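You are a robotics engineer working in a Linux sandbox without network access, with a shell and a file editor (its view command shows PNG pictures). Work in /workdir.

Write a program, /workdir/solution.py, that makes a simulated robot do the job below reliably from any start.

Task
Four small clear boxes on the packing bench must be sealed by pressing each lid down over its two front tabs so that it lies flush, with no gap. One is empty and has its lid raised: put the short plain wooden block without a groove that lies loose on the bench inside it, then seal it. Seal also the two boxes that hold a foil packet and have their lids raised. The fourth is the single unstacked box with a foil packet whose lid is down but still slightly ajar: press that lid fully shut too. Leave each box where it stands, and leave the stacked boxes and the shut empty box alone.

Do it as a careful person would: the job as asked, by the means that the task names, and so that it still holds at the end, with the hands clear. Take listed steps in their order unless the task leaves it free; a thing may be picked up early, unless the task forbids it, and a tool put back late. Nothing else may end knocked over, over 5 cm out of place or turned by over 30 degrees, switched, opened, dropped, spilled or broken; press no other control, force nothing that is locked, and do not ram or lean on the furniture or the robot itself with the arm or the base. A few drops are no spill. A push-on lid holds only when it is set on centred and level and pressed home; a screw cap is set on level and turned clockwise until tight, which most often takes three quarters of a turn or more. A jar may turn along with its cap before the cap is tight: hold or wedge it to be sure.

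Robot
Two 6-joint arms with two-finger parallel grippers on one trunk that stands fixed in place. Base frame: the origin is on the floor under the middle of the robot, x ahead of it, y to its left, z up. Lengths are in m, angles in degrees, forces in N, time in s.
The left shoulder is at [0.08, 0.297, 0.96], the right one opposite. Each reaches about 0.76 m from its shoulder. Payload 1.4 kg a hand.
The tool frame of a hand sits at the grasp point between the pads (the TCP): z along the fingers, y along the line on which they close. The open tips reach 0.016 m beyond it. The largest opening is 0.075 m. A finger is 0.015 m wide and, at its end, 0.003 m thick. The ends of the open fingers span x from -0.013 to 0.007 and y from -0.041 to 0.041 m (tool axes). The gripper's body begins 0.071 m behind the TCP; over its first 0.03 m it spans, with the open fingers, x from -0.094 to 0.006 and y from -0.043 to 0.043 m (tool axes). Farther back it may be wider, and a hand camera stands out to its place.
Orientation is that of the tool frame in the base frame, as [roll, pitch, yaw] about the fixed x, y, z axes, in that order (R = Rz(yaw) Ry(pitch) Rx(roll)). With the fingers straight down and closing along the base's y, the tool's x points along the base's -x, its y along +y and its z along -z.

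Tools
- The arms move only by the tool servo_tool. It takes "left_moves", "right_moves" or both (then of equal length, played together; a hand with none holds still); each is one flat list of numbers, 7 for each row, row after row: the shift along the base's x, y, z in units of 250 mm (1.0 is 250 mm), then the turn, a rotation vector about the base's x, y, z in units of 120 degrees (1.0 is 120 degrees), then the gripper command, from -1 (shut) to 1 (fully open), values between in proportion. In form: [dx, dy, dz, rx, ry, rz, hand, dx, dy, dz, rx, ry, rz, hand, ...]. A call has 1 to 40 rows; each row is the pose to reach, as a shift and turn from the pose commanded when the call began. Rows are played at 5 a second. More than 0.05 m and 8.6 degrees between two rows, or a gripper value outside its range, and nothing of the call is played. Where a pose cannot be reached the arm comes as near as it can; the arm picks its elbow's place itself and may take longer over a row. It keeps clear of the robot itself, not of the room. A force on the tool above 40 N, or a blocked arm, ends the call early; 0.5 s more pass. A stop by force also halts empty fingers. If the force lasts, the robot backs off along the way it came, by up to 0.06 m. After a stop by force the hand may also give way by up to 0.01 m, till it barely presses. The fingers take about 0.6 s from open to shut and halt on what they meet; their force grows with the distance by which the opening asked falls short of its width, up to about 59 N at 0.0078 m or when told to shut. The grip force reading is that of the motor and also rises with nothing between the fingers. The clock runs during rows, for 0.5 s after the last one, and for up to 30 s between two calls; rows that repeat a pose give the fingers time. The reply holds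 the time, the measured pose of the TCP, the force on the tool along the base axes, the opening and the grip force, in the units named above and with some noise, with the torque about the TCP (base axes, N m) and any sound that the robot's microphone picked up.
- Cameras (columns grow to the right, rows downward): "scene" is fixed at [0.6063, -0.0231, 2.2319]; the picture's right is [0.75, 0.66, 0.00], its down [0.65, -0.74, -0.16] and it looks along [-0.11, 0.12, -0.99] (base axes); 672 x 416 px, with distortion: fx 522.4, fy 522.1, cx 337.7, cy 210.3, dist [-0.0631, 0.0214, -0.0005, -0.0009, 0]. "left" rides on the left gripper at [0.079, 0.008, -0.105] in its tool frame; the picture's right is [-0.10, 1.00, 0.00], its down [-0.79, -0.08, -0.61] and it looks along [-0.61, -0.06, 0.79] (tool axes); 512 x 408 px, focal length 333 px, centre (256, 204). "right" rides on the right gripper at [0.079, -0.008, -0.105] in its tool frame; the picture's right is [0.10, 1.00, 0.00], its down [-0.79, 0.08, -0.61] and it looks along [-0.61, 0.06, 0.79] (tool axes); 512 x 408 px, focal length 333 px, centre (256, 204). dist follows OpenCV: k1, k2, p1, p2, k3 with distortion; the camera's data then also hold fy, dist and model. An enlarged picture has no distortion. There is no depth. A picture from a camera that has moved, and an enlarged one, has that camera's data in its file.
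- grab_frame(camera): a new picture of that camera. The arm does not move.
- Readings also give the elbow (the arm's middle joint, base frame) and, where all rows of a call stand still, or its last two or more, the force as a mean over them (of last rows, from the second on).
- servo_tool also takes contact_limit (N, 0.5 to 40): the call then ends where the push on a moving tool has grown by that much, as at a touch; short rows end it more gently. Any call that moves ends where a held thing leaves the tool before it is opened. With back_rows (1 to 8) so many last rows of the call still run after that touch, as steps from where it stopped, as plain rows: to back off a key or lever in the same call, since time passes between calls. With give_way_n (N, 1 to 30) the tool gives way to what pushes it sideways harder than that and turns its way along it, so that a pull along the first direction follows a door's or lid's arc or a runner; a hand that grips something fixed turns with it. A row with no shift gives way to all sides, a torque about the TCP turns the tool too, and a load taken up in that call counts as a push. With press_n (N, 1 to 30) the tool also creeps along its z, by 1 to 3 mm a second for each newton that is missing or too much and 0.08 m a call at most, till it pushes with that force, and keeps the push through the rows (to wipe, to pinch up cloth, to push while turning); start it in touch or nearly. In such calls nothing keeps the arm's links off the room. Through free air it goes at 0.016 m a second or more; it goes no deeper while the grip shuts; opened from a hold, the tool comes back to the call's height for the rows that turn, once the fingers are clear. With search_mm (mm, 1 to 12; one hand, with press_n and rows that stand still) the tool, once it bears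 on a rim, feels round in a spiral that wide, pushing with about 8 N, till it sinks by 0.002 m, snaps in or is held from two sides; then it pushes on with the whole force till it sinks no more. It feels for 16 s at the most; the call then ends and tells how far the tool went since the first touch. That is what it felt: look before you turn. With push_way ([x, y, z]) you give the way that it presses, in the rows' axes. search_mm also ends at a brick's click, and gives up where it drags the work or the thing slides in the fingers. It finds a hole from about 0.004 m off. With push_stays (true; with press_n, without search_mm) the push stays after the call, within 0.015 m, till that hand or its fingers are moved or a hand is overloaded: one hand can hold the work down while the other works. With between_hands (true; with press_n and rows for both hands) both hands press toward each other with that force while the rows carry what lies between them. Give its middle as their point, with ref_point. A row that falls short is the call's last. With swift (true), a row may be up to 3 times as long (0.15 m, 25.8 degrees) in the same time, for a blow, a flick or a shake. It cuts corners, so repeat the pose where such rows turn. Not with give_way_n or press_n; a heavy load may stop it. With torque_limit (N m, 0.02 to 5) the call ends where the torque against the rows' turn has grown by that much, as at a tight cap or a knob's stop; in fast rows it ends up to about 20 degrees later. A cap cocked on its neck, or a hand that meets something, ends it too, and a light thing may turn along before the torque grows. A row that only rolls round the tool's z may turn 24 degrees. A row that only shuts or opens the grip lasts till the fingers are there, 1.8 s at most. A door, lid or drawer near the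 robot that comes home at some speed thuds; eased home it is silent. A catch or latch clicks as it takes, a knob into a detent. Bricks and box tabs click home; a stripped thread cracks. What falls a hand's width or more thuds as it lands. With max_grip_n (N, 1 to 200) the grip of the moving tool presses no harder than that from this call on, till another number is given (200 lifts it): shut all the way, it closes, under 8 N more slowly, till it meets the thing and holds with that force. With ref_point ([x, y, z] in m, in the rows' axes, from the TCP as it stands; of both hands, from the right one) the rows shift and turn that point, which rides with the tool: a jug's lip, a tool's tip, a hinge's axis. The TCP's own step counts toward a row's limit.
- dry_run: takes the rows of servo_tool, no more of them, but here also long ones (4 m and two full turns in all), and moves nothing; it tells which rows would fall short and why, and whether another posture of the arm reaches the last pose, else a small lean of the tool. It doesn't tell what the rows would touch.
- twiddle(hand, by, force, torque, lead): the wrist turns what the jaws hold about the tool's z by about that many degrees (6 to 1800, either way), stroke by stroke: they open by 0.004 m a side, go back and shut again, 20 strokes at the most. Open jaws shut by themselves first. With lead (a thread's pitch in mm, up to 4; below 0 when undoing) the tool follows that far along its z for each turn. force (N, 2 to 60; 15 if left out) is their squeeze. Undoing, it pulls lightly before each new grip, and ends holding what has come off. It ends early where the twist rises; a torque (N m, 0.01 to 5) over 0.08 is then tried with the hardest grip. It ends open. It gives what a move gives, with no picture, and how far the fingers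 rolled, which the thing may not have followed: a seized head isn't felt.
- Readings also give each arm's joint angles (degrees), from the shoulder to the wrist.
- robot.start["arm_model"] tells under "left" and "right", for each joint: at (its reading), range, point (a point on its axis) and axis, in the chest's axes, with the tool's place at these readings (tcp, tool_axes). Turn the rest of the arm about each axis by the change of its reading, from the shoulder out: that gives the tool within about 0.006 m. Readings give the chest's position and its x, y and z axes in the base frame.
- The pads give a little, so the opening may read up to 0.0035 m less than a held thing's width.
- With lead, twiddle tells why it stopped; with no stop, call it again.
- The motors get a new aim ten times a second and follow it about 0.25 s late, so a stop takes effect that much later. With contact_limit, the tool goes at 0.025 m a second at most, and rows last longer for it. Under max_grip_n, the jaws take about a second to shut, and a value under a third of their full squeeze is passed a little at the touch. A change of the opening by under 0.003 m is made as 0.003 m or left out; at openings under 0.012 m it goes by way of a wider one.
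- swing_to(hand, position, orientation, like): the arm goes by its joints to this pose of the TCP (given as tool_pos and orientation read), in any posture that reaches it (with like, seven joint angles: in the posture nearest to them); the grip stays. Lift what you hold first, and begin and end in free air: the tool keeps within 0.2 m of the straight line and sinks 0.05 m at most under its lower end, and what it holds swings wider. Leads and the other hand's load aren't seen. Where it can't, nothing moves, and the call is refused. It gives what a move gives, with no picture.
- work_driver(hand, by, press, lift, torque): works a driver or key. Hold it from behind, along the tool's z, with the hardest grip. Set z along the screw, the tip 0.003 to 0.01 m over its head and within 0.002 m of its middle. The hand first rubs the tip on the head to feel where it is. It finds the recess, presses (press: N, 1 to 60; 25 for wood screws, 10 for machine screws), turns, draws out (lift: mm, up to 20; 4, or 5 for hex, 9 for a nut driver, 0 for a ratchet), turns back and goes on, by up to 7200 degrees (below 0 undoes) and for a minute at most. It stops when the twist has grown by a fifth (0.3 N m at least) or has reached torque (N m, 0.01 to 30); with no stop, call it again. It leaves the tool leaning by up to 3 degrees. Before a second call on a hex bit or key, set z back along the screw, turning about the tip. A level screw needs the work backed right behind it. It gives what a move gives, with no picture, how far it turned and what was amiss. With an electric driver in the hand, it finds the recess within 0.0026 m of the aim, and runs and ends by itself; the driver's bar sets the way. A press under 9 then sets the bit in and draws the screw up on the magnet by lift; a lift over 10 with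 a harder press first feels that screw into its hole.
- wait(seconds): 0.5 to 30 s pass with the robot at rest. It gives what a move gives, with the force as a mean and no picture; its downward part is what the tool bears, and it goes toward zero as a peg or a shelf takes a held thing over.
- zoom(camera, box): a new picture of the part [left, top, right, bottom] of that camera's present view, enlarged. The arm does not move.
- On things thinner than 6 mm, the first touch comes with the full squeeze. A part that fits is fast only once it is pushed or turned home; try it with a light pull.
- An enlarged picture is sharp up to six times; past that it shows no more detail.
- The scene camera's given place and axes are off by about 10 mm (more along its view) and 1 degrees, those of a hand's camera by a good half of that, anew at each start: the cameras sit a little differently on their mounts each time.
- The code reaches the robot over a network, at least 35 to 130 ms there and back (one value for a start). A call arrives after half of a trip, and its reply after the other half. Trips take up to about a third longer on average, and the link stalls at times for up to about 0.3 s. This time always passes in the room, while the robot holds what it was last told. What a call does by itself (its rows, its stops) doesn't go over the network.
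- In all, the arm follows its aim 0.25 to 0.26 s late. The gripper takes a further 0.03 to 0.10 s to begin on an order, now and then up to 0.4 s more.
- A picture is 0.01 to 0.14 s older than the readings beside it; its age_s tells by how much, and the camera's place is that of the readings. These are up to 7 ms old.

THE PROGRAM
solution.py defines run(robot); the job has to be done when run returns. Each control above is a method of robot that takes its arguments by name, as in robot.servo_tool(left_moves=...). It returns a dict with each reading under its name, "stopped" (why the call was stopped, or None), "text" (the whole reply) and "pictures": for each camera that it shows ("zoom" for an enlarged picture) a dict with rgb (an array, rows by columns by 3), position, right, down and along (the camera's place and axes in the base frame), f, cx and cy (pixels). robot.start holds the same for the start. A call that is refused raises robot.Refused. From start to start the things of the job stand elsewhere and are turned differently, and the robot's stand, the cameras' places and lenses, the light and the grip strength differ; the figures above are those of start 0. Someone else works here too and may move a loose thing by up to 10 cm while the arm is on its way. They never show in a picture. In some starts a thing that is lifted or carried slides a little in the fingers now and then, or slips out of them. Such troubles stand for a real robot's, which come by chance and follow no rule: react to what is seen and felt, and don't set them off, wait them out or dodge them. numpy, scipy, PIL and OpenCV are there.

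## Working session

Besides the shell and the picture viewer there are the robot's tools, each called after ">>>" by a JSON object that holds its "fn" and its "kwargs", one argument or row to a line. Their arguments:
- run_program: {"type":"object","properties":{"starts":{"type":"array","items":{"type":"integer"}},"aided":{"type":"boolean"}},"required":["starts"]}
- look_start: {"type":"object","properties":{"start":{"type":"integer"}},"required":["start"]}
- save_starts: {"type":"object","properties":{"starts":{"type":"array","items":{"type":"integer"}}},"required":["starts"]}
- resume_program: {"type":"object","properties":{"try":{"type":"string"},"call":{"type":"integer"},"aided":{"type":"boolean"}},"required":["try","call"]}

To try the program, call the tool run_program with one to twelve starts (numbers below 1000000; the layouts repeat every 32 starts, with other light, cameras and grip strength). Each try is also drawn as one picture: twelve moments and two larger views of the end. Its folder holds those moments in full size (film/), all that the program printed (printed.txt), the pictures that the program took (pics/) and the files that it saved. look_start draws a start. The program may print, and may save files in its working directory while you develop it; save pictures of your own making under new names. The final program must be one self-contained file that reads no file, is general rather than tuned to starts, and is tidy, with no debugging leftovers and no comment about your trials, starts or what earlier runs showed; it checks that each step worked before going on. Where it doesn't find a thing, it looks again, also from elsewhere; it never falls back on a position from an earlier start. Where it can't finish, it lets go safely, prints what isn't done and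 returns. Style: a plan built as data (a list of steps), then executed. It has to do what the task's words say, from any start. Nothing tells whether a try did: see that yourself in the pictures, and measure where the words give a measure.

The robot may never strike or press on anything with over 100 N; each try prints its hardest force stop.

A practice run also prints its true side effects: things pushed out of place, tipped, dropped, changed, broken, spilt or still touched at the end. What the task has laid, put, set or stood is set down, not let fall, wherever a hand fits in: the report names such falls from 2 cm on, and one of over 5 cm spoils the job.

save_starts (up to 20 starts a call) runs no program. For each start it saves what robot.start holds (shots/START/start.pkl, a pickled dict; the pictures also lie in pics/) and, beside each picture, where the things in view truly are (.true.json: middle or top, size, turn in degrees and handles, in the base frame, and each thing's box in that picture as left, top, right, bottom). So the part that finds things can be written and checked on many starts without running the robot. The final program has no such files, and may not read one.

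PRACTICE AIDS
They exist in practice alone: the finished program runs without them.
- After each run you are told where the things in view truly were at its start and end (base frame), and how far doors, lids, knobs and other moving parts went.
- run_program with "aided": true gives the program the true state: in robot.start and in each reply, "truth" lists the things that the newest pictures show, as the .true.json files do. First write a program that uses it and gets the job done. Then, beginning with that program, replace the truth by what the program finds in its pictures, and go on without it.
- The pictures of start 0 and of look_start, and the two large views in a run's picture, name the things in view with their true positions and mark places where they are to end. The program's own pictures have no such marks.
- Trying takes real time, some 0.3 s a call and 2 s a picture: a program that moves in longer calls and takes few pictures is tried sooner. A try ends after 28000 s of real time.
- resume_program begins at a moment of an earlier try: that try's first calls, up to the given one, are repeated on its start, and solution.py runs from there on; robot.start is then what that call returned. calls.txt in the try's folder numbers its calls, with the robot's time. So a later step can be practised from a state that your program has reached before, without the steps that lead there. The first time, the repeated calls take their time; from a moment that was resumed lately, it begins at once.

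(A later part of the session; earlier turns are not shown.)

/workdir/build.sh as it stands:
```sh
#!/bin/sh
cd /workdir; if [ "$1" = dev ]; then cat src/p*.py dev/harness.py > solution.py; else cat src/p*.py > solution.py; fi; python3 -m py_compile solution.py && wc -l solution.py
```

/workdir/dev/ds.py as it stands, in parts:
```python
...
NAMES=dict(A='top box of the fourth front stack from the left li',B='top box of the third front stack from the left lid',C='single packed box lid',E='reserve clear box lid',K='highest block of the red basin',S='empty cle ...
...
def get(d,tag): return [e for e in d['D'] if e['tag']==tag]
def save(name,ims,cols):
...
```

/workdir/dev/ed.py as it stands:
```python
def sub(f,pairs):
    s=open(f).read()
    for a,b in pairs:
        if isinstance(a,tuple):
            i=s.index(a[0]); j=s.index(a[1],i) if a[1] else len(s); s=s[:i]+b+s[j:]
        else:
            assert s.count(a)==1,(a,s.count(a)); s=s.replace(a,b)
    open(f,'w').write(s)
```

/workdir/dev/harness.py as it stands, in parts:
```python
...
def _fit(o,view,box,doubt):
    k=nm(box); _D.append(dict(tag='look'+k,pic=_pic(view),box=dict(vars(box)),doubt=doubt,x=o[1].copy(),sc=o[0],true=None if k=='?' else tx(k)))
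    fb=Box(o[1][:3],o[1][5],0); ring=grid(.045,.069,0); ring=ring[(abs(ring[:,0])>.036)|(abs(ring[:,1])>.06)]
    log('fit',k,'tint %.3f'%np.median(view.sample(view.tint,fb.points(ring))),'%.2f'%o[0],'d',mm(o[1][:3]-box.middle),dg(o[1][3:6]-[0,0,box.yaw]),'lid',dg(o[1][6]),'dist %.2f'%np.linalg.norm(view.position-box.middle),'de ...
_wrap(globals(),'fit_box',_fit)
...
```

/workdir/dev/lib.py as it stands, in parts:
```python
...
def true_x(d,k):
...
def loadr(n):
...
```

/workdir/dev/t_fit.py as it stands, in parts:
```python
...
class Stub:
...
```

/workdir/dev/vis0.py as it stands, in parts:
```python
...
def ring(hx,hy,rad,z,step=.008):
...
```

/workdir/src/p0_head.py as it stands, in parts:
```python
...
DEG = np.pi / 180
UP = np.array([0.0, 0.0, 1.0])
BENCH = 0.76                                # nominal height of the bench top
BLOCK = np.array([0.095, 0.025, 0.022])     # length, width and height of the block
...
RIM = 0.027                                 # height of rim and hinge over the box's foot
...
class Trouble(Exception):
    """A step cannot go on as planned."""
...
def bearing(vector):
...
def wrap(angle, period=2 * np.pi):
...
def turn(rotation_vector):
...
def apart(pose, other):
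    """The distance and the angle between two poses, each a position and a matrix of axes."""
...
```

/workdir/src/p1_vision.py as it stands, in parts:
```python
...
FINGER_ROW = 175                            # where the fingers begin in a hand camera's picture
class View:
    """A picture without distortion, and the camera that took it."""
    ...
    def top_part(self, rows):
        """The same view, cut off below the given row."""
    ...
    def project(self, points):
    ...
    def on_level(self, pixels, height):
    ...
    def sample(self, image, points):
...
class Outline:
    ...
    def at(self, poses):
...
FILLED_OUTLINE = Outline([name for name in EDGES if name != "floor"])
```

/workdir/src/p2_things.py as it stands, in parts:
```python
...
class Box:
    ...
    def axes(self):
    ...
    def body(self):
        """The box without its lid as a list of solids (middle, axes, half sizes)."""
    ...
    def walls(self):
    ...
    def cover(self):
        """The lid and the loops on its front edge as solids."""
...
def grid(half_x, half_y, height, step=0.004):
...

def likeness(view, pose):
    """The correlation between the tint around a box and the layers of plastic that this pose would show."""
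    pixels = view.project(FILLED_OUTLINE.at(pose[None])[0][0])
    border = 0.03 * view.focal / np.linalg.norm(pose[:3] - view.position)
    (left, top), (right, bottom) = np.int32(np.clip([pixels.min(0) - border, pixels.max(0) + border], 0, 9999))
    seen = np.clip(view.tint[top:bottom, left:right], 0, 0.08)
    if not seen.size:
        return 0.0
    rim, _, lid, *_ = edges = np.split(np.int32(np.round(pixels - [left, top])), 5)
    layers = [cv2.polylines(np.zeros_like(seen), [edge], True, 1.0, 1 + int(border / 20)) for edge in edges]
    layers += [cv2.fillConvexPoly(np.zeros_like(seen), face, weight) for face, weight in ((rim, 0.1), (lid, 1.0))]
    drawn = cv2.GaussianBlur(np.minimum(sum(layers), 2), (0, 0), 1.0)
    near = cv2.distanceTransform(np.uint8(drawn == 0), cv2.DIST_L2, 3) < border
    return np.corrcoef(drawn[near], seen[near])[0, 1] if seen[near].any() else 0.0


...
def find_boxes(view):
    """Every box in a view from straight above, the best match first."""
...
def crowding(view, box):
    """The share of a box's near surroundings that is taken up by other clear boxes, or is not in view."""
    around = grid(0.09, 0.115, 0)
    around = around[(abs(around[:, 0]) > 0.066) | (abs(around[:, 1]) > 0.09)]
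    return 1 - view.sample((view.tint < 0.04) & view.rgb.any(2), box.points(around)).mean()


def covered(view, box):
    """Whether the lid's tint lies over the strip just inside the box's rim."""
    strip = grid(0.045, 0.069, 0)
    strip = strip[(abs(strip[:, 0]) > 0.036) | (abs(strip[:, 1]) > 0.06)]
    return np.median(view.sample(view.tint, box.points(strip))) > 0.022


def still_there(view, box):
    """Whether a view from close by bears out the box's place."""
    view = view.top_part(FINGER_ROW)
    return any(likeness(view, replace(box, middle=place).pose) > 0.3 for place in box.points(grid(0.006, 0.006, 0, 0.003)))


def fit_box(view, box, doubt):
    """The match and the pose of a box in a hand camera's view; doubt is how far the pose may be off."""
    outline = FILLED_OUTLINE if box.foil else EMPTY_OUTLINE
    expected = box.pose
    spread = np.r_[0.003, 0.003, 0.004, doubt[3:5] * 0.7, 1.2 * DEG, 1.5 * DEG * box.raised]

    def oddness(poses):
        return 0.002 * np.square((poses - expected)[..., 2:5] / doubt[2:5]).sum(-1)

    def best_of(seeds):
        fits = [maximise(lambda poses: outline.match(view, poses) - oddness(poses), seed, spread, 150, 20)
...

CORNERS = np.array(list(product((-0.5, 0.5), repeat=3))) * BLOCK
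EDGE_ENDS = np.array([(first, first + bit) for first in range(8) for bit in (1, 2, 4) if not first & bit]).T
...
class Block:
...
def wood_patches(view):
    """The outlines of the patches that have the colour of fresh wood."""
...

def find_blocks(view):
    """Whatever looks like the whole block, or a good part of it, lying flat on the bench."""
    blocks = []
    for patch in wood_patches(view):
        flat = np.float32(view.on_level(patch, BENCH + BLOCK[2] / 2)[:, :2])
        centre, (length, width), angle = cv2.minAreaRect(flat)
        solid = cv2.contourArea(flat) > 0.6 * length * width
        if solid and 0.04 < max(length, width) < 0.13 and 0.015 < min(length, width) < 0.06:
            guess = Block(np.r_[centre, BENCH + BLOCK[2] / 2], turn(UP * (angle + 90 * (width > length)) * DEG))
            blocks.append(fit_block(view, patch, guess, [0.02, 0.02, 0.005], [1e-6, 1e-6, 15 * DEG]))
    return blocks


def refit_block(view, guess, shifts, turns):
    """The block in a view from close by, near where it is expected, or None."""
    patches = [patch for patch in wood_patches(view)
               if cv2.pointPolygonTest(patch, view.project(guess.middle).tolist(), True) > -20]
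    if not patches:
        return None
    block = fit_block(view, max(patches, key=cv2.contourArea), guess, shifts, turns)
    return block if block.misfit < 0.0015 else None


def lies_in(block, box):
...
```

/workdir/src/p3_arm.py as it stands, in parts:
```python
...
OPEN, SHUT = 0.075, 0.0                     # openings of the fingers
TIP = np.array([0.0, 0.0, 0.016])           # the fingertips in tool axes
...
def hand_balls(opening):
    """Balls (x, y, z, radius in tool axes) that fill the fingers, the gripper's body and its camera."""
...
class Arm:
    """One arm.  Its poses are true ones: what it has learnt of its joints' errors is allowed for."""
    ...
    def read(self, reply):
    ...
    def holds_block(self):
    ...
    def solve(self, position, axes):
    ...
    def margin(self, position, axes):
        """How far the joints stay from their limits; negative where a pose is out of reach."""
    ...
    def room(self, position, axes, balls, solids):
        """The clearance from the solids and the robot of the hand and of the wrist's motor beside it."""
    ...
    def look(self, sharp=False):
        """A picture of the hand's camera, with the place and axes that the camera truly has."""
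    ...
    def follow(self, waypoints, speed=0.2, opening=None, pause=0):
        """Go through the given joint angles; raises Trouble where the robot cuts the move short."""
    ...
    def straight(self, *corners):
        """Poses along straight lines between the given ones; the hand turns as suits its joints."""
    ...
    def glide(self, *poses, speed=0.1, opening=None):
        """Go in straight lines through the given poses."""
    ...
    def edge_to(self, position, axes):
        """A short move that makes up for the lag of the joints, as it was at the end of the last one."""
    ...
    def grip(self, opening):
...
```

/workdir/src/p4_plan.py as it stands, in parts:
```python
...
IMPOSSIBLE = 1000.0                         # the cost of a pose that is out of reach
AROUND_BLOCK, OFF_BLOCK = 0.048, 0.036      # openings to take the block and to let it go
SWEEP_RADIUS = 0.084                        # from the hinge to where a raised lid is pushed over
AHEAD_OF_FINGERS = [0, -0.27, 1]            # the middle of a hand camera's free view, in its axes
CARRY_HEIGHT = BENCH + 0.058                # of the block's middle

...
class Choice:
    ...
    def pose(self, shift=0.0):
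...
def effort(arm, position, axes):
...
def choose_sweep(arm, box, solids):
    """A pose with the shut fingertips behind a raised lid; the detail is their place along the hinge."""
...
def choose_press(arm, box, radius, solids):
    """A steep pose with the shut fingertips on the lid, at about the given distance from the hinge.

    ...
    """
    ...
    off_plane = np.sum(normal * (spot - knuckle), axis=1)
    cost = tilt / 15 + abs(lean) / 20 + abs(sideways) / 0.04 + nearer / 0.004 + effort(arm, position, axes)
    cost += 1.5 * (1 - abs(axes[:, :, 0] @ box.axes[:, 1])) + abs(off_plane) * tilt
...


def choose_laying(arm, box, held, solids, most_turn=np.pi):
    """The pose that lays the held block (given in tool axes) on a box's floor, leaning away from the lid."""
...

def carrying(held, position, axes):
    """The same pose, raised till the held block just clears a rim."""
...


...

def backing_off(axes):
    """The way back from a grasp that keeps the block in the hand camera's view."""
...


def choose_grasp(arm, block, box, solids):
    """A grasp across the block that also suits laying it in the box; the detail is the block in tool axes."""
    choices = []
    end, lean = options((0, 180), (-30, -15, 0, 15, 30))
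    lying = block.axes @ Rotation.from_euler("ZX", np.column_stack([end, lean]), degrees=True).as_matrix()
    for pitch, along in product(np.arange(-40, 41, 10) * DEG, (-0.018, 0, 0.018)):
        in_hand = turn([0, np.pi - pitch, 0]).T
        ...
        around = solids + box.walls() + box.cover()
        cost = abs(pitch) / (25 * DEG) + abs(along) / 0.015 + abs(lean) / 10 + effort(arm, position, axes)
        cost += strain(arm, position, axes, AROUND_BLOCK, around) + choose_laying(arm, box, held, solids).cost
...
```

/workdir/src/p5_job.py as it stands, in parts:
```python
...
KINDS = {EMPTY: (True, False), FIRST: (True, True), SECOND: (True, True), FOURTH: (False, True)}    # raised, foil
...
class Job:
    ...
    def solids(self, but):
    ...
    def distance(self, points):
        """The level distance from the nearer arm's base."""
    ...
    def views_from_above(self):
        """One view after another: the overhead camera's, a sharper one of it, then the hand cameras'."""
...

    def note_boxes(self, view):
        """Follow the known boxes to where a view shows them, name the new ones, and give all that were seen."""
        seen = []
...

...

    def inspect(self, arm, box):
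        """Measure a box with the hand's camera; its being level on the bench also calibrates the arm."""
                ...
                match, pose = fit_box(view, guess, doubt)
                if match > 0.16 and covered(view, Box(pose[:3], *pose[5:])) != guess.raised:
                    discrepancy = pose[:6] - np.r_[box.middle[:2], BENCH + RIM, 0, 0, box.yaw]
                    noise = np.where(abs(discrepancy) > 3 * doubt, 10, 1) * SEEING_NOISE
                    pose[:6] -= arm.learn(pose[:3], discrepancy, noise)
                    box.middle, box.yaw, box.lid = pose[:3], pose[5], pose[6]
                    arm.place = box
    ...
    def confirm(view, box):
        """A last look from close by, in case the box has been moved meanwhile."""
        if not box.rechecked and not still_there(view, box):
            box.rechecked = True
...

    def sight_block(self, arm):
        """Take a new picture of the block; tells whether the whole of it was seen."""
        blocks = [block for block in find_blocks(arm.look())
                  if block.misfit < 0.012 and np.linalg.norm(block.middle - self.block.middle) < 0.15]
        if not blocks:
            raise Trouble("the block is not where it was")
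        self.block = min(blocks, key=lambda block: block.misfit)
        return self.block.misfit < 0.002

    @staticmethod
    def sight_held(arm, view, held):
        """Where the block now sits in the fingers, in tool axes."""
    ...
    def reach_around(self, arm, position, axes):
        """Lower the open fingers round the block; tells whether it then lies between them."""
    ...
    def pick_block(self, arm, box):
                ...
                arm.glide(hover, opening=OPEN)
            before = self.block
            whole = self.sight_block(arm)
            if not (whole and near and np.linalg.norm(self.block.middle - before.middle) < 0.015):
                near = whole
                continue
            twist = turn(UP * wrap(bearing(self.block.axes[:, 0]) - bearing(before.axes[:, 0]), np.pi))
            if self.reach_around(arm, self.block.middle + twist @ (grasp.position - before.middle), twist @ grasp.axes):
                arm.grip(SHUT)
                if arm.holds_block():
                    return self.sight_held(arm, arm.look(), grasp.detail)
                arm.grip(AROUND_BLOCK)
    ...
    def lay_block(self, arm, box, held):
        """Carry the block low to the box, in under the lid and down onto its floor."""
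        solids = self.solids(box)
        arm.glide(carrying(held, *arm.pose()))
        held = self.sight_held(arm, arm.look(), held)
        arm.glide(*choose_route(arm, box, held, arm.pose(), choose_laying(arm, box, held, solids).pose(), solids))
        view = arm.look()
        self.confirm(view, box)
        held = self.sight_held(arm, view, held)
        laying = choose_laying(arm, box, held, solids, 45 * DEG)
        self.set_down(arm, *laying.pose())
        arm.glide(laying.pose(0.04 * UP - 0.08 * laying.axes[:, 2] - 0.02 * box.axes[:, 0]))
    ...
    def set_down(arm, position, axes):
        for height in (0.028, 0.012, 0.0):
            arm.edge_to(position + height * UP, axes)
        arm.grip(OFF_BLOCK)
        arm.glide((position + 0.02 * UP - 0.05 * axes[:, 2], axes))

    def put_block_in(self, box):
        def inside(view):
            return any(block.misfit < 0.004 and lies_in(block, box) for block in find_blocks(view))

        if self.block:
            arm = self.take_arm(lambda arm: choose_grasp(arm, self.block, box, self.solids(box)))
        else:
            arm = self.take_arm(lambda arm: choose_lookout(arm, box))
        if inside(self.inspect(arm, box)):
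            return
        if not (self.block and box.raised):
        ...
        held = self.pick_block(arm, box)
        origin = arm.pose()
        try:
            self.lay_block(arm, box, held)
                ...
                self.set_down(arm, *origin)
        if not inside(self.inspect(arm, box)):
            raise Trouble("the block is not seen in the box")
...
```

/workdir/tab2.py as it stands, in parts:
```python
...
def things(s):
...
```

View /tmp/held.png

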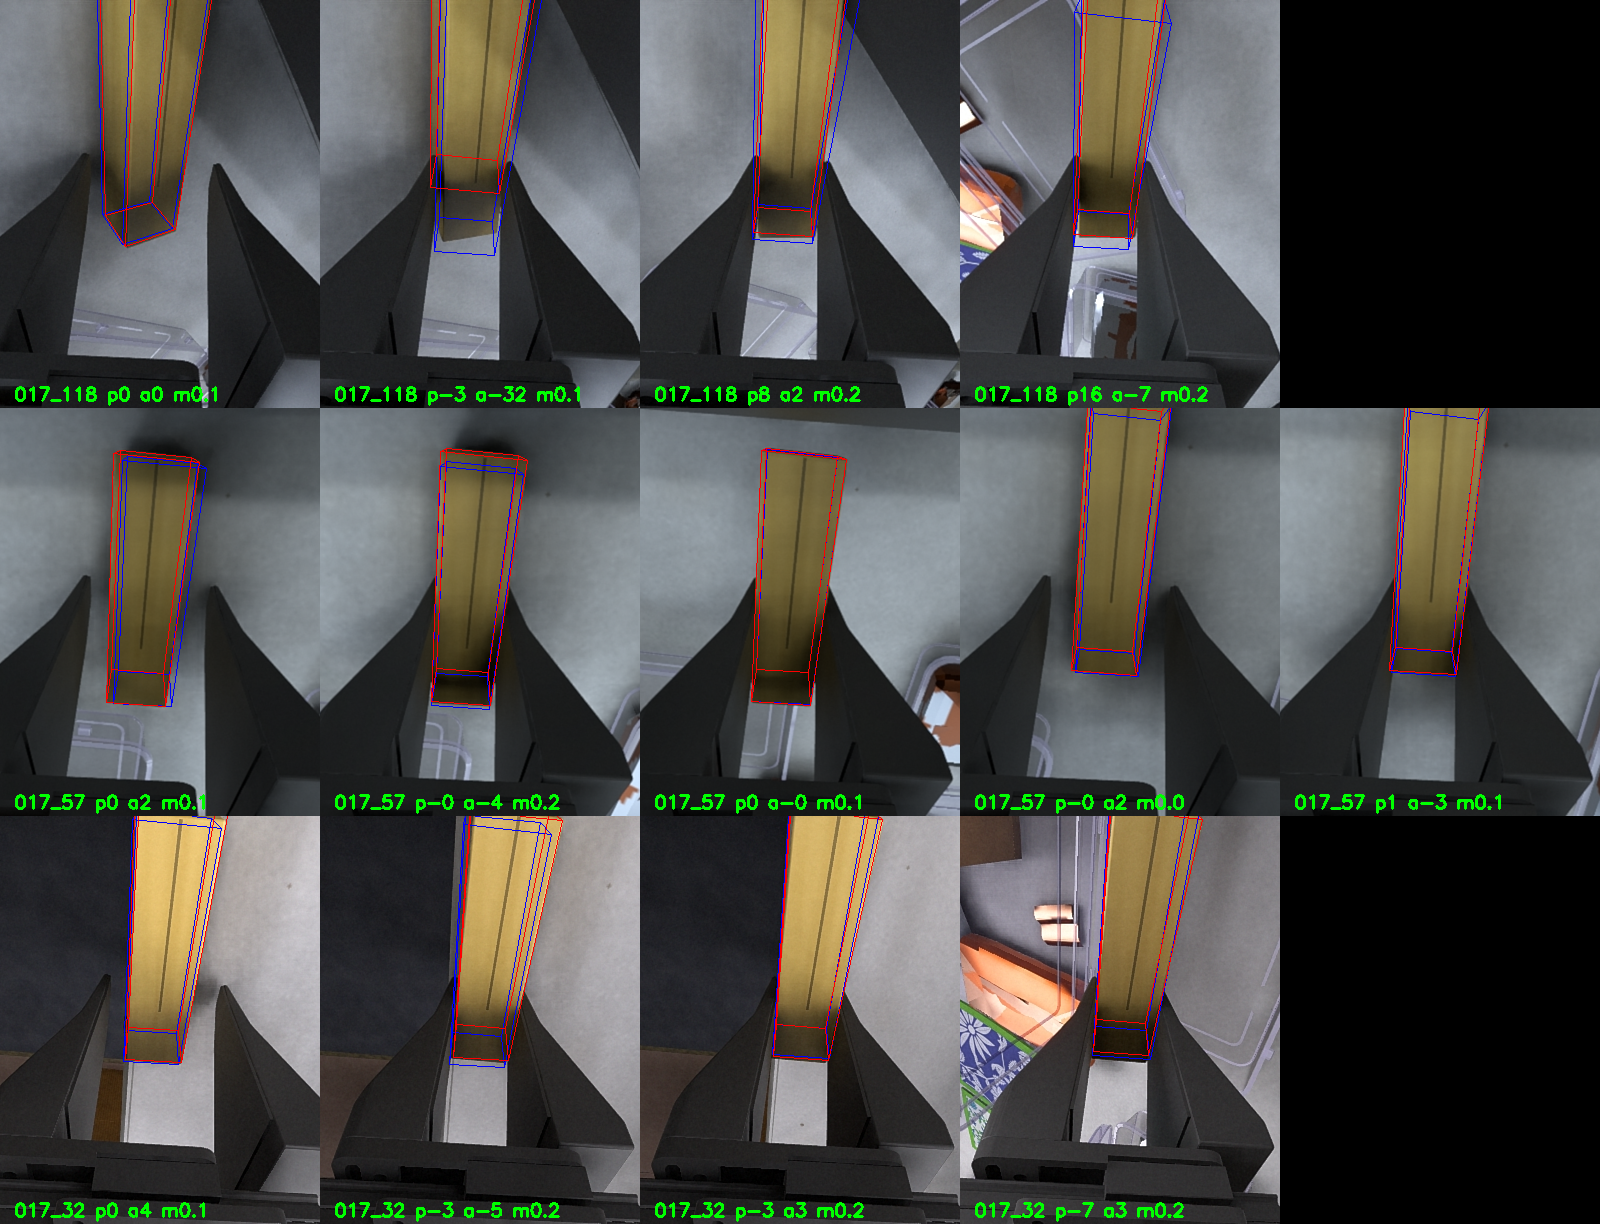

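```bash
cd /workdir && cat > /tmp/e.py <<'E'
exec(open('dev/ed.py').read())
sub('src/p4_plan.py',[
("CARRY_HEIGHT = BENCH + 0.058                # of the block's middle","CARRY_HEIGHT = BENCH + RIM + 0.02           # of the block's lowest corner"),
(("def carrying(","def backing_off"),'''def carrying(held, position, axes, lift=0.0):
    """The same pose, at the height at which the held block clears a rim."""
    return position + UP * (CARRY_HEIGHT + lift - (position + held.corners @ axes.T)[:, 2].min()), axes


def choose_route(arm, box, held, start, goal, solids):
    """The poses that carry the held block to just in front of its goal, as low as the lids around allow."""
    block = [[*held.middle + along * held.axes[:, 0], 0.016] for along in np.linspace(-0.036, 0.036, 5)]
    balls = np.r_[hand_balls(BLOCK[1]), block]
    padded = [(middle, axes, np.add(half, 0.018)) for middle, axes, half in solids + box.cover()]
    routes = []
    for ahead, lift, turn_first in product((0.03, 0.05, 0.08), (0, 0.02, 0.045, 0.12), (0, 1)):
        front = goal[0] - ahead * box.axes[:, 0], goal[1]
        way = arm.straight(start, *turn_first * [((start[0] + front[0]) / 2, goal[1])], front)
        way = [carrying(held, *pose, lift) for pose in (start, *way)]
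        gaps = arm.room(*map(np.array, zip(*way)), balls, padded)
        tightness = np.square(np.maximum(0.012 - gaps[1:].min(), 0) / 0.006)
        routes.append((tightness + lift / 0.015 + ahead / 0.1 + turn_first / 2, way))
    return min(routes, key=lambda route: route[0])[1]


'''),
("cost = abs(pitch) / (25 * DEG) + abs(along) / 0.015 + abs(lean) / 10 + effort(arm, position, axes)",
 "cost = abs(pitch) / (25 * DEG) + abs(along) / 0.006 + np.square(lean / 12) + effort(arm, position, axes)"),
("(-30, -15, 0, 15, 30))\n    lying = block","range(-30, 31, 5))\n    lying = block"),
("(-0.018, 0, 0.018)","(-0.014, 0, 0.014)"),
])
sub('src/p5_job.py',[
("return self.sight_held(arm, arm.look(), grasp.detail)","return grasp.detail"),
(("        solids = self.solids(box)\n        arm.glide(carrying","        view = arm.look()\n        self.confirm(view, box)"),'''        solids = self.solids(box)
        arm.glide(carrying(held, *arm.pose()))
        held = self.sight_held(arm, arm.look(), held)
        laying = choose_laying(arm, box, held, solids)
        arm.glide(*choose_route(arm, box, held, arm.pose(), laying.pose(), solids))
        held = self.sight_held(arm, arm.look(), held)
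        arm.edge_to(*carrying(held, *choose_laying(arm, box, held, solids, 45 * DEG).pose()))
'''),
(("        origin = arm.pose()\n","        if not inside(self.inspect(arm, box)):"),'''        arm.trail = [arm.ordered]
        try:
            self.lay_block(arm, box, held)
        finally:
            if arm.holds_block():
                self.put_back(arm)
'''),
(("        self.set_down(arm, *laying.pose())","    def put_block_in"),'''        for height in (0.028, 0.012, 0.0):
            arm.edge_to(*laying.pose(height * UP))
        arm.grip(OFF_BLOCK)
        away = 0.02 * UP - 0.045 * laying.axes[:, 2]
        arm.glide(laying.pose(away), laying.pose(2 * away - 0.02 * box.axes[:, 0]))

    @staticmethod
    def put_back(arm):
        """Take the held block back along the way it came and let it go."""
        try:
            arm.follow(arm.trail[::-1])
        finally:
            arm.grip(OFF_BLOCK)

'''),
])
E
python3 /tmp/e.py
cat > dev/t_plan.py <<'E'
import sys,time,os; sys.path.insert(0,'/workdir/dev'); sys.path.insert(0,'/workdir'); os.chdir('/workdir')
from lib import *
from tab2 import things
from t_fit import Stub
def world(s):
    d=dict(TT=things(s)); B={}
    for k in 'EABC': x=true_x(d,k); B[k]=Box(x[:3],x[5],x[6])
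    t=d['TT'][NAMES['K']]; return B,Block(np.array(t['centre']),turn(UP*t['yaw']*DEG))
def sol(B,k): return [x for j,b in B.items() if j!=k for x in b.body()+b.cover()]
def tl(c): return np.arccos(-c.axes[2,2].clip(-1,1))/DEG
def plan(s,shift=None,yaw=0):
    r=Stub(s); arms=[Arm(r,k) for k in ('left','right')]; B,K=world(s); t=time.time(); E=B['E']
    if shift is not None: K=Block(K.middle+shift,turn(UP*yaw)@K.axes)
    a,g=min(((a,choose_grasp(a,K,E,sol(B,'E'))) for a in arms),key=lambda x:x[1].cost)
    if g.cost>=IMPOSSIBLE: return '%2d IMPOSSIBLE'%s,arms,B
    a.joints=a.solve(g.position,g.axes); a.reading=a.pose(); l=choose_laying(a,E,g.detail,sol(B,'E'))
    rt=choose_route(a,E,g.detail,g.pose(),l.pose(),sol(B,'E')); P,R=map(np.array,zip(*rt)); lids=sol(B,'E')+E.cover()
    lift=rt[0][0][2]-carrying(g.detail,*rt[0])[0][2]; loc=K.axes.T@g.axes[:,2]; al=(g.position+g.axes@TIP-K.middle)@K.axes[:,0]
    o='%2d %s gr c%.1f p%.0f l%.0f a%.0f g%.0f | rt n%d lift%.0f ah%.0f g%.0f m%.0f turn%.0f | lay c%.1f t%.0f g%.0f'%(s,a.side[0],g.cost,np.arcsin(g.detail.axes[2,0])/DEG,abs(np.arcsin(loc[1]))/DEG,abs(al)*1000,1000*a.room(g.position,g.axes,hand_balls(AROUND_BLOCK),sol(B,'')),len(rt),lift*1000,1000*np.linalg.norm((rt[-1][0]-l.position)[:2]),1000*a.room(P,R,hand_balls(.025),lids).min(),a.margin(P,R).min()/DEG,apart(g.pose(),l.pose())[1]/DEG,l.cost,tl(l),1000*a.room(l.position,l.axes,hand_balls(OFF_BLOCK),sol(B,'E')+E.walls()+E.cover()))
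    S=dict(deck=[],Ew=E.walls(),El=E.cover(),Bb=B['B'].body(),Bl=B['B'].cover()); W=lambda p,R,op,no='':min((k for k in S if k!=no),key=lambda k:np.min(a.room(p,R,hand_balls(op),S[k])))
    o+=' '+' '.join([W(g.position,g.axes,AROUND_BLOCK),W(P,R,.025,'Ew'),W(l.position,l.axes,OFF_BLOCK)])
    return o,arms,B
if __name__=='__main__':
  for s in range(32):
    o,arms,B=plan(s)
    for k in 'EABC'*(len(sys.argv)>1):
        o+=' |'+k
        if k!='C':
            a,c=min(((a,choose_sweep(a,B[k],sol(B,k))) for a in arms),key=lambda x:x[1].cost); o+=' %s c%.0f t%.0f'%(a.side[0],c.cost,tl(c)); B[k].lid=3.8*DEG
        a,c=min(((a,choose_press(a,B[k],.074,sol(B,k))) for a in arms),key=lambda x:x[1].cost); o+=' p%s%.0f'%(a.side[0],tl(c))
    print(o,flush=True)
E
time python3 dev/t_plan.py
```

```text
 0 r gr c3.9 p-10 l0 a0 g82 | rt n12 lift0 ah30 g44 m7 turn35 | lay c2.5 t36 g9 Bb El Ew
 1 r gr c2.6 p0 l5 a0 g61 | rt n14 lift0 ah30 g53 m15 turn59 | lay c1.6 t35 g10 Ew El Ew
 2 r gr c2.2 p0 l5 a0 g51 | rt n9 lift0 ah30 g51 m8 turn46 | lay c1.1 t25 g10 Ew El Ew
 3 r gr c1.8 p0 l0 a0 g28 | rt n12 lift0 ah30 g51 m38 turn44 | lay c1.2 t25 g10 deck El Ew
 4 r gr c1.9 p0 l0 a0 g51 | rt n13 lift0 ah30 g51 m29 turn70 | lay c1.2 t25 g10 Ew El Ew
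 5 r gr c2.2 p0 l0 a0 g14 | rt n7 lift0 ah30 g36 m36 turn31 | lay c1.1 t25 g10 deck deck Ew
 6 r gr c2.0 p0 l0 a0 g18 | rt n7 lift0 ah30 g39 m9 turn35 | lay c1.1 t25 g10 deck deck Ew
 7 r gr c2.2 p0 l5 a0 g18 | rt n12 lift0 ah80 g34 m18 turn42 | lay c1.2 t25 g10 deck deck Ew
 8 r gr c2.1 p0 l0 a0 g59 | rt n35 lift0 ah30 g49 m8 turn169 | lay c1.5 t25 g10 Ew El Ew
 9 r gr c1.8 p0 l0 a0 g30 | rt n9 lift0 ah30 g51 m45 turn48 | lay c1.1 t25 g10 deck El Ew
10 r gr c2.0 p0 l0 a0 g62 | rt n9 lift0 ah30 g51 m10 turn39 | lay c1.1 t25 g10 Ew El Ew
11 r gr c2.0 p0 l0 a0 g82 | rt n10 lift0 ah30 g51 m20 turn26 | lay c1.1 t25 g10 Ew El Ew
12 r gr c2.0 p0 l0 a0 g19 | rt n10 lift0 ah30 g39 m41 turn56 | lay c1.1 t25 g10 deck deck Ew
13 r gr c2.1 p0 l5 a0 g46 | rt n9 lift0 ah30 g51 m8 turn53 | lay c1.1 t25 g10 Ew El Ew
14 r gr c2.2 p0 l0 a0 g14 | rt n9 lift0 ah30 g36 m47 turn31 | lay c1.1 t25 g10 deck deck Ew
15 r gr c2.1 p0 l0 a0 g46 | rt n10 lift0 ah30 g48 m7 turn36 | lay c1.2 t30 g12 Bb El Ew
16 r gr c2.1 p0 l0 a0 g22 | rt n6 lift0 ah30 g51 m44 turn26 | lay c1.0 t25 g10 Ew El Ew
17 r gr c2.4 p0 l5 a0 g17 | rt n10 lift0 ah30 g33 m2 turn43 | lay c1.3 t30 g12 deck deck Ew
18 r gr c2.1 p0 l0 a0 g35 | rt n7 lift0 ah30 g51 m6 turn25 | lay c1.0 t25 g10 Ew El Ew
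19 r gr c2.2 p0 l5 a0 g13 | rt n6 lift0 ah30 g51 m28 turn32 | lay c1.1 t25 g10 Ew El Ew
20 r gr c2.7 p10 l0 a0 g72 | rt n17 lift0 ah30 g53 m3 turn94 | lay c1.7 t36 g10 Ew El Ew
21 r gr c2.6 p-10 l5 a0 g13 | rt n12 lift0 ah30 g39 m41 turn91 | lay c1.5 t27 g9 Bl Bl Ew
22 r gr c3.0 p-10 l5 a0 g14 | rt n9 lift0 ah30 g29 m38 turn54 | lay c1.5 t27 g9 El deck Ew
23 r gr c1.8 p0 l0 a0 g28 | rt n16 lift0 ah30 g42 m44 turn87 | lay c1.2 t25 g10 El El Ew
24 l gr c2.0 p0 l5 a0 g14 | rt n9 lift20 ah30 g41 m33 turn39 | lay c1.1 t25 g10 Bb deck Ew
25 l gr c1.8 p0 l0 a0 g17 | rt n18 lift0 ah30 g42 m25 turn94 | lay c1.3 t25 g10 deck El Ew
26 r gr c2.0 p0 l0 a0 g97 | rt n10 lift0 ah30 g51 m27 turn27 | lay c1.1 t25 g10 Ew El Ew
27 l gr c2.2 p10 l0 a0 g16 | rt n8 lift0 ah30 g40 m35 turn26 | lay c1.1 t27 g10 deck deck Ew
28 r gr c5.1 p20 l14 a0 g9 | rt n10 lift0 ah50 g19 m17 turn40 | lay c1.2 t32 g10 deck deck Ew
29 r gr c2.3 p0 l5 a0 g11 | rt n6 lift0 ah30 g30 m32 turn30 | lay c1.1 t25 g10 deck deck Ew
30 r gr c2.2 p0 l0 a0 g58 | rt n34 lift0 ah30 g48 m4 turn162 | lay c1.5 t30 g12 Bb El Ew
31 l gr c1.8 p0 l0 a0 g41 | rt n12 lift0 ah30 g28 m34 turn63 | lay c1.2 t25 g10 Bb deck Ew
real	1m16.898s
user	1m14.041s
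sys	0m3.032s
```

```bash
cd /workdir && cat dev/t_sur.py dev/t_conf.py dev/ds.py; cat > dev/t_blk2.py <<'E'
exec(open('/workdir/dev/lib.py').read())
good=[];bad=[]
for f in sorted(glob.glob('/workdir/data/r0*_*.pkl')):
    n=f.split('/r')[-1][:-4]
    if sys.argv[1:] and n[:3] not in sys.argv[1:]: continue
    d=loadr(n); first=True
    for e in d['D']:
        if e['tag'] in('blocks','top') and e.get('true'):
            v=View(e['pic']); c=np.array(e['true']['centre']); hit=False
            for b in find_blocks(v):
                g=np.linalg.norm((b.middle-c)[:2]); hit|=g<.035
                (good if g<.035 else bad).append((round(float(b.misfit)*1000,1),n,e['tag'][0],int(g*1000),int(c[2]*1000)))
            if not hit and e['tag']=='top' and v.position[2]>2: print('miss',n,c)
print(len(good),sorted(good)[-12:]); print(len(bad),sorted(bad)[:14])
E
python3 dev/t_blk2.py
```

```text
exec(open('/workdir/dev/lib.py').read())
import time,os
def tops():
    for s in (0,3,9,15,21,22):
        d=load(s); yield 'd%d'%s,d,top0([e['pic'] for e in get(d,'tile')])
    for f in sorted(glob.glob('/workdir/data/r0*.pkl')):
        n=os.path.basename(f)[1:-4]
        if n[:3] in('013','015') or n in('012_22','014_22','014_3','014_9'): continue
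        d=loadr(n); e=get(d,'top')
        if e: yield n,dict(TT={**d['TT'],**e[0].get('TT',{})}),View(e[0]['pic'])
if __name__=='__main__':
  for n,d,v in tops():
    if len(sys.argv)>1 and not any(a in n for a in sys.argv[1:]): continue
    t=time.time(); B=find_boxes(v); o=n.ljust(8)+'%.0fs '%(time.time()-t); fl=0
    for b in B[:9]:
        k=[k for k in 'ABCES' if NAMES[k] in d['TT'] and np.linalg.norm((true_x(d,k)[:3]-b.middle)[:2])<.05]
        if not k and crowding(v,b)>.12: continue
        fl+=not k
        if k or fl<3: o+=' | %s%s%s %.2f/%.2f c%.2f'%(''.join(k) or '?','^' if b.raised else '_','f' if b.foil else 'e',b.score,likeness(v,b.pose),crowding(v,b))+(' y%.0f'%(wrap(b.yaw-true_x(d,k[0])[5])/DEG) if k else '')
    print(o,flush=True)
exec(open('/workdir/dev/lib.py').read())
def best(v,b):
    return max(likeness(v,b.pose+np.r_[dx,dy,0,0,0,0,0]) for dx,dy in product((-.006,-.003,0,.003,.006),repeat=2))
for n in sys.argv[1:]:
    d=loadr(n); o=n
    for e in d['D']:
        if e['tag'].startswith('close'):
            v=View(e['pic']).top_part(FINGER_ROW); b=Box(**e['box'])
            o+=' | %s%s %2.0f %2.0f ['%(e['tag'][-1],'^' if b.raised else '_',100*likeness(v,b.pose),100*best(v,b))
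            o+=' '.join('%2.0f'%(100*best(v,replace(b,middle=b.points(s)))) for s in ([.04,0,0],[-.04,0,0],[0,.04,0],[0,-.04,0]))+']'
    print(o)
import pickle,cv2,numpy as np
NAMES=dict(A='top box of the fourth front stack from the left li',B='top box of the third front stack from the left lid',C='single packed box lid',E='reserve clear box lid',K='highest block of the red basin',S='empty clear box lid')
def load(s):
    d=pickle.load(open(f'/workdir/data/d{s}.pkl','rb'))
    for e in d['D']: e['pic']['rgb']=cv2.imdecode(e['pic']['rgb'],1)
    return d
def get(d,tag): return [e for e in d['D'] if e['tag']==tag]
def save(name,ims,cols):
    h=max(i.shape[0] for i in ims); w=max(i.shape[1] for i in ims)
    W=np.zeros((h*((len(ims)+cols-1)//cols),w*cols,3),np.uint8)
    for k,i in enumerate(ims):
        if i.ndim==2: i=np.dstack([i]*3)
        W[(k//cols)*h:(k//cols)*h+i.shape[0],(k%cols)*w:(k%cols)*w+i.shape[1]]=i
    cv2.imwrite('/workdir/pics/'+name,W[...,::-1])
147 [(0.5, '014_3', 'b', 21, 771), (0.5, '014_3', 'b', 22, 771), (0.5, '016_12', 't', 32, 771), (0.5, '016_86', 't', 12, 771), (0.6, '012_22', 't', 15, 771), (0.6, '014_22', 't', 15, 771), (0.6, '014_3', 'b', 21, 771), (0.6, '014_3', 'b', 21, 771), (0.6, '016_67', 't', 19, 771), (0.8, '017_118', 'b', 14, 776), (0.8, '017_53', 't', 6, 771), (11.4, '016_12', 't', 11, 771)]
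54 [(0.1, '014_25', 't', 40, 771), (0.1, '014_3', 'b', 183, 771), (0.1, '014_3', 'b', 189, 771), (0.1, '014_3', 'b', 189, 771), (0.1, '014_3', 'b', 190, 771), (0.1, '014_3', 'b', 190, 771), (0.1, '014_3', 'b', 191, 771), (0.1, '014_3', 'b', 192, 771), (0.1, '014_3', 'b', 193, 771), (0.1, '014_3', 'b', 193, 771), (0.1, '014_3', 'b', 194, 771), (0.1, '014_3', 'b', 194, 771), (0.1, '014_3', 'b', 194, 771), (0.1, '014_3', 'b', 195, 771)]
```

```bash
cd /workdir && sed -i 's/sorted(bad)\[:14\]/sorted(bad)[:30]/' dev/t_blk2.py && python3 dev/t_blk2.py 016 017 | tail -1; python3 - <<'E'
exec(open('/workdir/dev/lib.py').read())
d=loadr('016_12'); ims=[]
for e in get(d,'top'):
    v=View(e['pic']); B=find_blocks(v); print(v.position,[(b.middle,round(float(b.misfit)*1000,1)) for b in B])
    if any(b.misfit>.01 for b in B):
        im=v.rgb.copy(); cv2.polylines(im,[np.int32(p) for p in wood_patches(v)],True,(255,0,0),2); ims.append(cv2.resize(im,None,fx=.5,fy=.5))
save('t.png',ims[:2],2)
E
```

```text
23 [(0.4, '016_12', 't', 1146, 771), (0.7, '016_12', 't', 313, 771), (0.8, '017_63', 't', 463, 771), (1.1, '016_12', 't', 311, 771), (1.1, '016_12', 't', 941, 771), (1.2, '016_12', 't', 329, 771), (1.2, '016_31', 't', 629, 771), (1.3, '016_12', 't', 655, 771), (1.3, '017_57', 't', 692, 771), (1.5, '017_57', 't', 688, 771), (1.5, '017_62', 't', 659, 771), (1.6, '017_63', 't', 516, 771), (1.8, '017_63', 't', 756, 771), (2.1, '017_63', 't', 437, 771), (2.3, '017_63', 't', 835, 771), (2.6, '016_12', 't', 1153, 771), (2.6, '017_63', 't', 461, 771), (2.9, '016_12', 't', 1153, 771), (3.9, '017_118', 'b', 171, 776), (3.9, '017_53', 't', 925, 771), (4.6, '016_86', 'b', 354, 771), (5.8, '016_12', 't', 408, 771), (8.4, '016_12', 't', 637, 771)]
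[ 0.74  -0.025  2.164] [(array([ 0.265, -0.211,  0.771]), 0.5), (array([0.854, 0.789, 0.771]), 2.9)]
[ 0.74  -0.025  2.164] [(array([ 0.265, -0.211,  0.771]), 0.4), (array([0.786, 0.82 , 0.772]), 0.4), (array([0.854, 0.789, 0.771]), 2.6)]
[0.19  0.374 1.112] []
[0.207 0.274 1.112] []
[0.157 0.186 1.112] [(array([ 0.252, -0.188,  0.762]), 11.4)]
[0.385 0.163 1.057] []
[0.413 0.313 1.054] []
[0.374 0.462 1.055] []
[ 0.194 -0.373  1.109] [(array([ 0.398, -0.566,  0.764]), 5.8), (array([ 1.13 , -0.5  ,  0.775]), 1.1)]
[ 0.21  -0.271  1.107] []
[ 0.155 -0.185  1.108] []
[ 0.386 -0.158  1.054] []
[ 0.418 -0.309  1.047] [(array([ 0.549, -0.231,  0.769]), 1.1), (array([ 0.549, -0.304,  0.77 ]), 1.2), (array([ 0.55 , -0.136,  0.772]), 0.7), (array([ 0.801, -0.529,  0.768]), 1.3)]
[ 0.377 -0.46   1.048] [(array([ 0.855, -0.363,  0.763]), 8.4)]
```

View /workdir/pics/t.png

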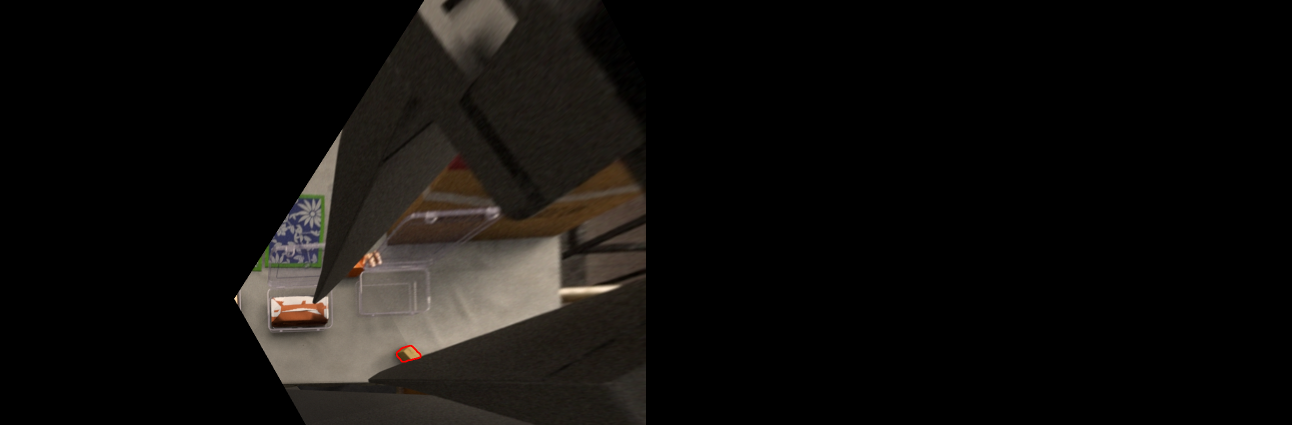

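```bash
cd /workdir && cat > /tmp/e.py <<'E'
exec(open('dev/ed.py').read())
sub('src/p2_things.py',[
('''def likeness(view, pose):''','''def ring(half_x, half_y, width):
    """Points in a strip of the given width round a rectangle."""
    points = grid(half_x + width, half_y + width, 0)
    return points[(abs(points[:, 0]) > half_x) | (abs(points[:, 1]) > half_y)]


def likeness(view, pose):'''),
(("    around = grid(0.09, 0.115, 0)","\n\ndef covered"),'''    return 1 - view.sample((view.tint < 0.04) & view.rgb.any(2), box.points(ring(0.066, 0.09, 0.024))).mean()
'''),
(("    strip = grid(0.045, 0.069, 0)","\n\ndef still_there"),'''    return np.median(view.sample(view.tint, box.points(ring(0.036, 0.06, 0.009)))) > 0.022
'''),
(("def still_there","\n\ndef fit_box"),'''def has_moved(view, box):
    """Whether a view from close by covers enough of the box's place to tell that it is not there."""
    view = view.top_part(FINGER_ROW)
    in_view = view.sample(np.ones(view.rgb.shape[:2]), FILLED_OUTLINE.at(box.pose[None])[0]).mean()
    places = box.points(grid(0.006, 0.006, 0, 0.003))
    return in_view > 0.25 and all(likeness(view, replace(box, middle=place).pose) < 0.3 for place in places)
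'''),
('''def find_blocks(view):
    """Whatever looks like the whole block, or a good part of it, lying flat on the bench."""
''','''def lies_loose(view, block):
    """Whether the grey bench shows around a block."""
    red, green, blue = view.sample(view.colour, block.middle + ring(0.055, 0.02, 0.015) @ block.axes.T).T
    return np.mean((abs(red - blue) < 0.25) & (green > -1.1)) > 0.5


def find_blocks(view):
    """Whatever looks like the block lying flat and loose on the bench, the best match first."""
'''),
('''    return blocks

''','''    blocks = [block for block in blocks if block.misfit < MOST_MISFIT and lies_loose(view, block)]
    return sorted(blocks, key=lambda block: block.misfit)

'''),
("if block.misfit < 0.0015 else","if block.misfit < MOST_MISFIT else"),
("CORNERS = np.array(","MOST_MISFIT = 0.002\nCORNERS = np.array("),
])
sub('src/p5_job.py',[
("if not box.rechecked and not still_there(view, box):","if not box.rechecked and has_moved(view, box):"),
(("    def note_boxes(","    def inspect("),'''    def boxes_in(self, view):
        """The single boxes within reach that a view from above shows."""
        for box in find_boxes(view):
            box.middle = view.on_level(view.project(box.middle), BENCH + RIM)
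            if box.score > 0.55 and (box.raised or crowding(view, box) < 0.3) and self.distance(box.middle) < 0.85:
                yield box

    def note_boxes(self, seen, noted):
        """Follow the known boxes that are not yet noted to where they were seen, and name the new ones."""
        pairs = [(np.linalg.norm((box.middle - found.middle)[:2]), box, found)
                 for box in self.boxes.values() for found in seen]
        matched = []
        for gap, box, found in sorted(pairs, key=lambda pair: pair[0]):
            if gap < 0.125 and found in seen and box not in matched:
                if box not in noted:
                    box.middle, box.yaw = found.middle, box.yaw + wrap(found.yaw - box.yaw, np.pi)
                seen.remove(found)
                matched.append(box)
        for found, name in product(seen, KINDS):
            if name not in self.boxes and found not in matched and (found.raised, found.foil) == KINDS[name]:
                self.boxes[name] = found
                matched.append(found)
        noted.update(matched)

    def search(self, names, block=False):
        """Look from above till the named boxes, and the block if it is asked for, have been seen."""
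        noted, self.block = set(), None
        for view in self.views_from_above():
            self.note_boxes(list(self.boxes_in(view)), noted)
            blocks = (found for found in find_blocks(view) if self.distance(found.middle) < 0.72)
            self.block = self.block or next(blocks, None)
            if all(self.boxes.get(name) in noted for name in names) and (self.block or not block):
                return

'''),
("                if match > 0.16 and covered(view, Box(pose[:3], *pose[5:])) != guess.raised:\n                    discrepancy = pose[:6] - np.r_[box.middle[:2], BENCH + RIM, 0, 0, box.yaw]\n",
 "                discrepancy = pose[:6] - np.r_[box.middle[:2], BENCH + RIM, 0, 0, box.yaw]\n                on_bench = abs(discrepancy[2]) < 0.015 + 3 * doubt[2]\n                if match > 0.16 and on_bench and covered(view, Box(pose[:3], *pose[5:])) != guess.raised:\n"),
(("    def sight_block(","    @staticmethod\n    def sight_held"),'''    def sight_block(self, arm):
        """Take a new picture of the block; gives how far it has shifted and the turn that it has made."""
        before = self.block
        for self.block in find_blocks(arm.look()):
            shift = np.linalg.norm(self.block.middle - before.middle)
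            if shift < 0.15:
                return shift, wrap(bearing(self.block.axes[:, 0]) - bearing(before.axes[:, 0]), np.pi)
        raise Trouble("the block is not where it was")

'''.replace('''        before = self.block
        for self.block in find_blocks(arm.look()):
            shift = np.linalg.norm(self.block.middle - before.middle)
            if shift < 0.15:
                return shift, wrap(bearing(self.block.axes[:, 0]) - bearing(before.axes[:, 0]), np.pi)
''','''        for block in find_blocks(arm.look()):
            shift = np.linalg.norm(block.middle - self.block.middle)
            twist = wrap(bearing(block.axes[:, 0]) - bearing(self.block.axes[:, 0]), np.pi)
            if shift < 0.15:
                self.block = block
                return shift, twist
''')),
(("            before = self.block\n            whole","                arm.grip(SHUT)"),'''            offset = grasp.position - self.block.middle
            shift, twist = self.sight_block(arm)
            if not near or shift > 0.015 or abs(twist) > 10 * DEG:
                near = True
                continue
            twist = turn(UP * twist)
            if self.reach_around(arm, self.block.middle + twist @ offset, twist @ grasp.axes):
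'''),
("return any(block.misfit < 0.004 and lies_in(block, box) for","return any(lies_in(block, box) for"),
])
sub('src/p4_plan.py',[
("    cost = tilt / 15 + abs(lean) / 20","    cost = abs(tilt - PRESS_TILT) / 15 + abs(lean) / 20"),
("AHEAD_OF_FINGERS =","PRESS_TILT = 14                             # degrees; a tilted hand lets the wrist cushion a push\nAHEAD_OF_FINGERS ="),
])
sub('dev/harness.py',[("ring=grid(.045,.069,0); ring=ring[(abs(ring[:,0])>.036)|(abs(ring[:,1])>.06)]","rg=ring(.036,.06,.009)"),("fb.points(ring)","fb.points(rg)")])
E
python3 /tmp/e.py; python3 dev/t_blk2.py 016 017; grep -h -B3 -A3 "STOP s\|STOP [a-z]" runs/01[67]*/log.txt | cut -c1-220
```

```text
54 [(0.2, '017_63', 't', 11, 771), (0.3, '017_62', 't', 10, 771), (0.4, '016_12', 't', 32, 771), (0.4, '016_86', 'b', 5, 771), (0.4, '017_118', 't', 17, 771), (0.4, '017_62', 'b', 3, 771), (0.4, '017_62', 'b', 10, 771), (0.5, '016_12', 't', 32, 771), (0.5, '016_86', 't', 12, 771), (0.6, '016_67', 't', 19, 771), (0.8, '017_118', 'b', 14, 776), (0.8, '017_53', 't', 6, 771)]
4 [(0.4, '016_12', 't', 1146, 771), (1.1, '016_12', 't', 941, 771), (1.2, '016_31', 't', 629, 771), (1.8, '017_63', 't', 756, 771)]
141.7   edge left [0.355 0.129 0.824] off [ 1 -1  0] [-0.  -0.1 -0.2] tilt 0 lag [-0.4  0.5  0.3 -0.1 -0.   0.3] F [-0.2, -1.1, 1.2]
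143.0   edge left [0.355 0.129 0.814] off [1 1 2] [0.  0.1 0.2] tilt 0 lag [-0.2  0.7  0.6 -0.6 -0.   0.2] F [-0.2, -0.6, 3.4]
144.3    LID B 3.4 -> -0.0
144.3    HEARD click STOP stopped in row 1 (left hand): the force on the tool passed its limit at 40 N (the readings are from after the stop); the commanded pose is now the measured one
144.3 >> the left arm did not finish its move (stopped in row 1 (left hand): the force on the tool passed its limit at 40 N (the readings are from after the stop); the commanded pose is now the measured one)
145.6 >> done: press home the lid of the first open box
151.3 fit A tint 0.000 0.36 d [ 7 -3  0] [ 0.4 -0.7 -0. ] lid 80.2 dist 0.29 dep 67
--
142.2   edge right [ 0.385 -0.393  0.813] off [0 0 2] [-0.   0.  -0.1] tilt 0 lag [-0.2  0.6  0.7 -0.8 -0.1 -0. ] F [1.4, -0.8, 3.6]
144.0   push tip [ 385 -392  798] q [-22.8  30.  105.7  44.4  89.4  54. ] lag [0.1 0.6 0.3 0.1 0.5 0.2] F [-2.3, 0.7, 3.6] [2.8, 80.0, 80.0, 3.8]
145.4    LID E 2.8 -> -0.0
145.4    HEARD click STOP stopped in row 5 (right hand): the force on the tool passed its limit at 40 N (the readings are from after the stop); the commanded pose is now the measured one
145.4 >> the right arm did not finish its move (stopped in row 5 (right hand): the force on the tool passed its limit at 40 N (the readings are from after the stop); the commanded pose is now the measured one)
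146.6 >> done: press home the lid of the empty box
153.5 fit B tint 0.000 0.40 d [-4  3  0] [ 1.2  0.4 -0.1] lid 79.3 dist 0.29 dep 67
--
190.9   edge left [0.355 0.256 0.822] off [0 1 1] [0.1 0.3 0. ] tilt 0 lag [ 0.1  0.8  0.  -0.2  0.1 -0.3] F [-1.9, 0.6, 0.7]
192.1   edge left [0.355 0.256 0.812] off [2 0 1] [ 0.1 -0.  -0.1] tilt 0 lag [ 0.   0.7  0.6 -0.7  0.  -0.3] F [0.4, -0.4, 3.2]
193.3    LID A 3.4 -> -0.0
193.3    HEARD click STOP stopped in row 4 (left hand): the force on the tool passed its limit at 40 N (the readings are from after the stop); the commanded pose is now the measured one
193.3 >> the left arm did not finish its move (stopped in row 4 (left hand): the force on the tool passed its limit at 40 N (the readings are from after the stop); the commanded pose is now the measured one)
194.5 >> done: press home the lid of the second open box
200.3 fit C tint 0.054 0.29 d [-2  5  3] [ 0.9 -0.6  0. ] lid 3.8 dist 0.34 dep 60
```

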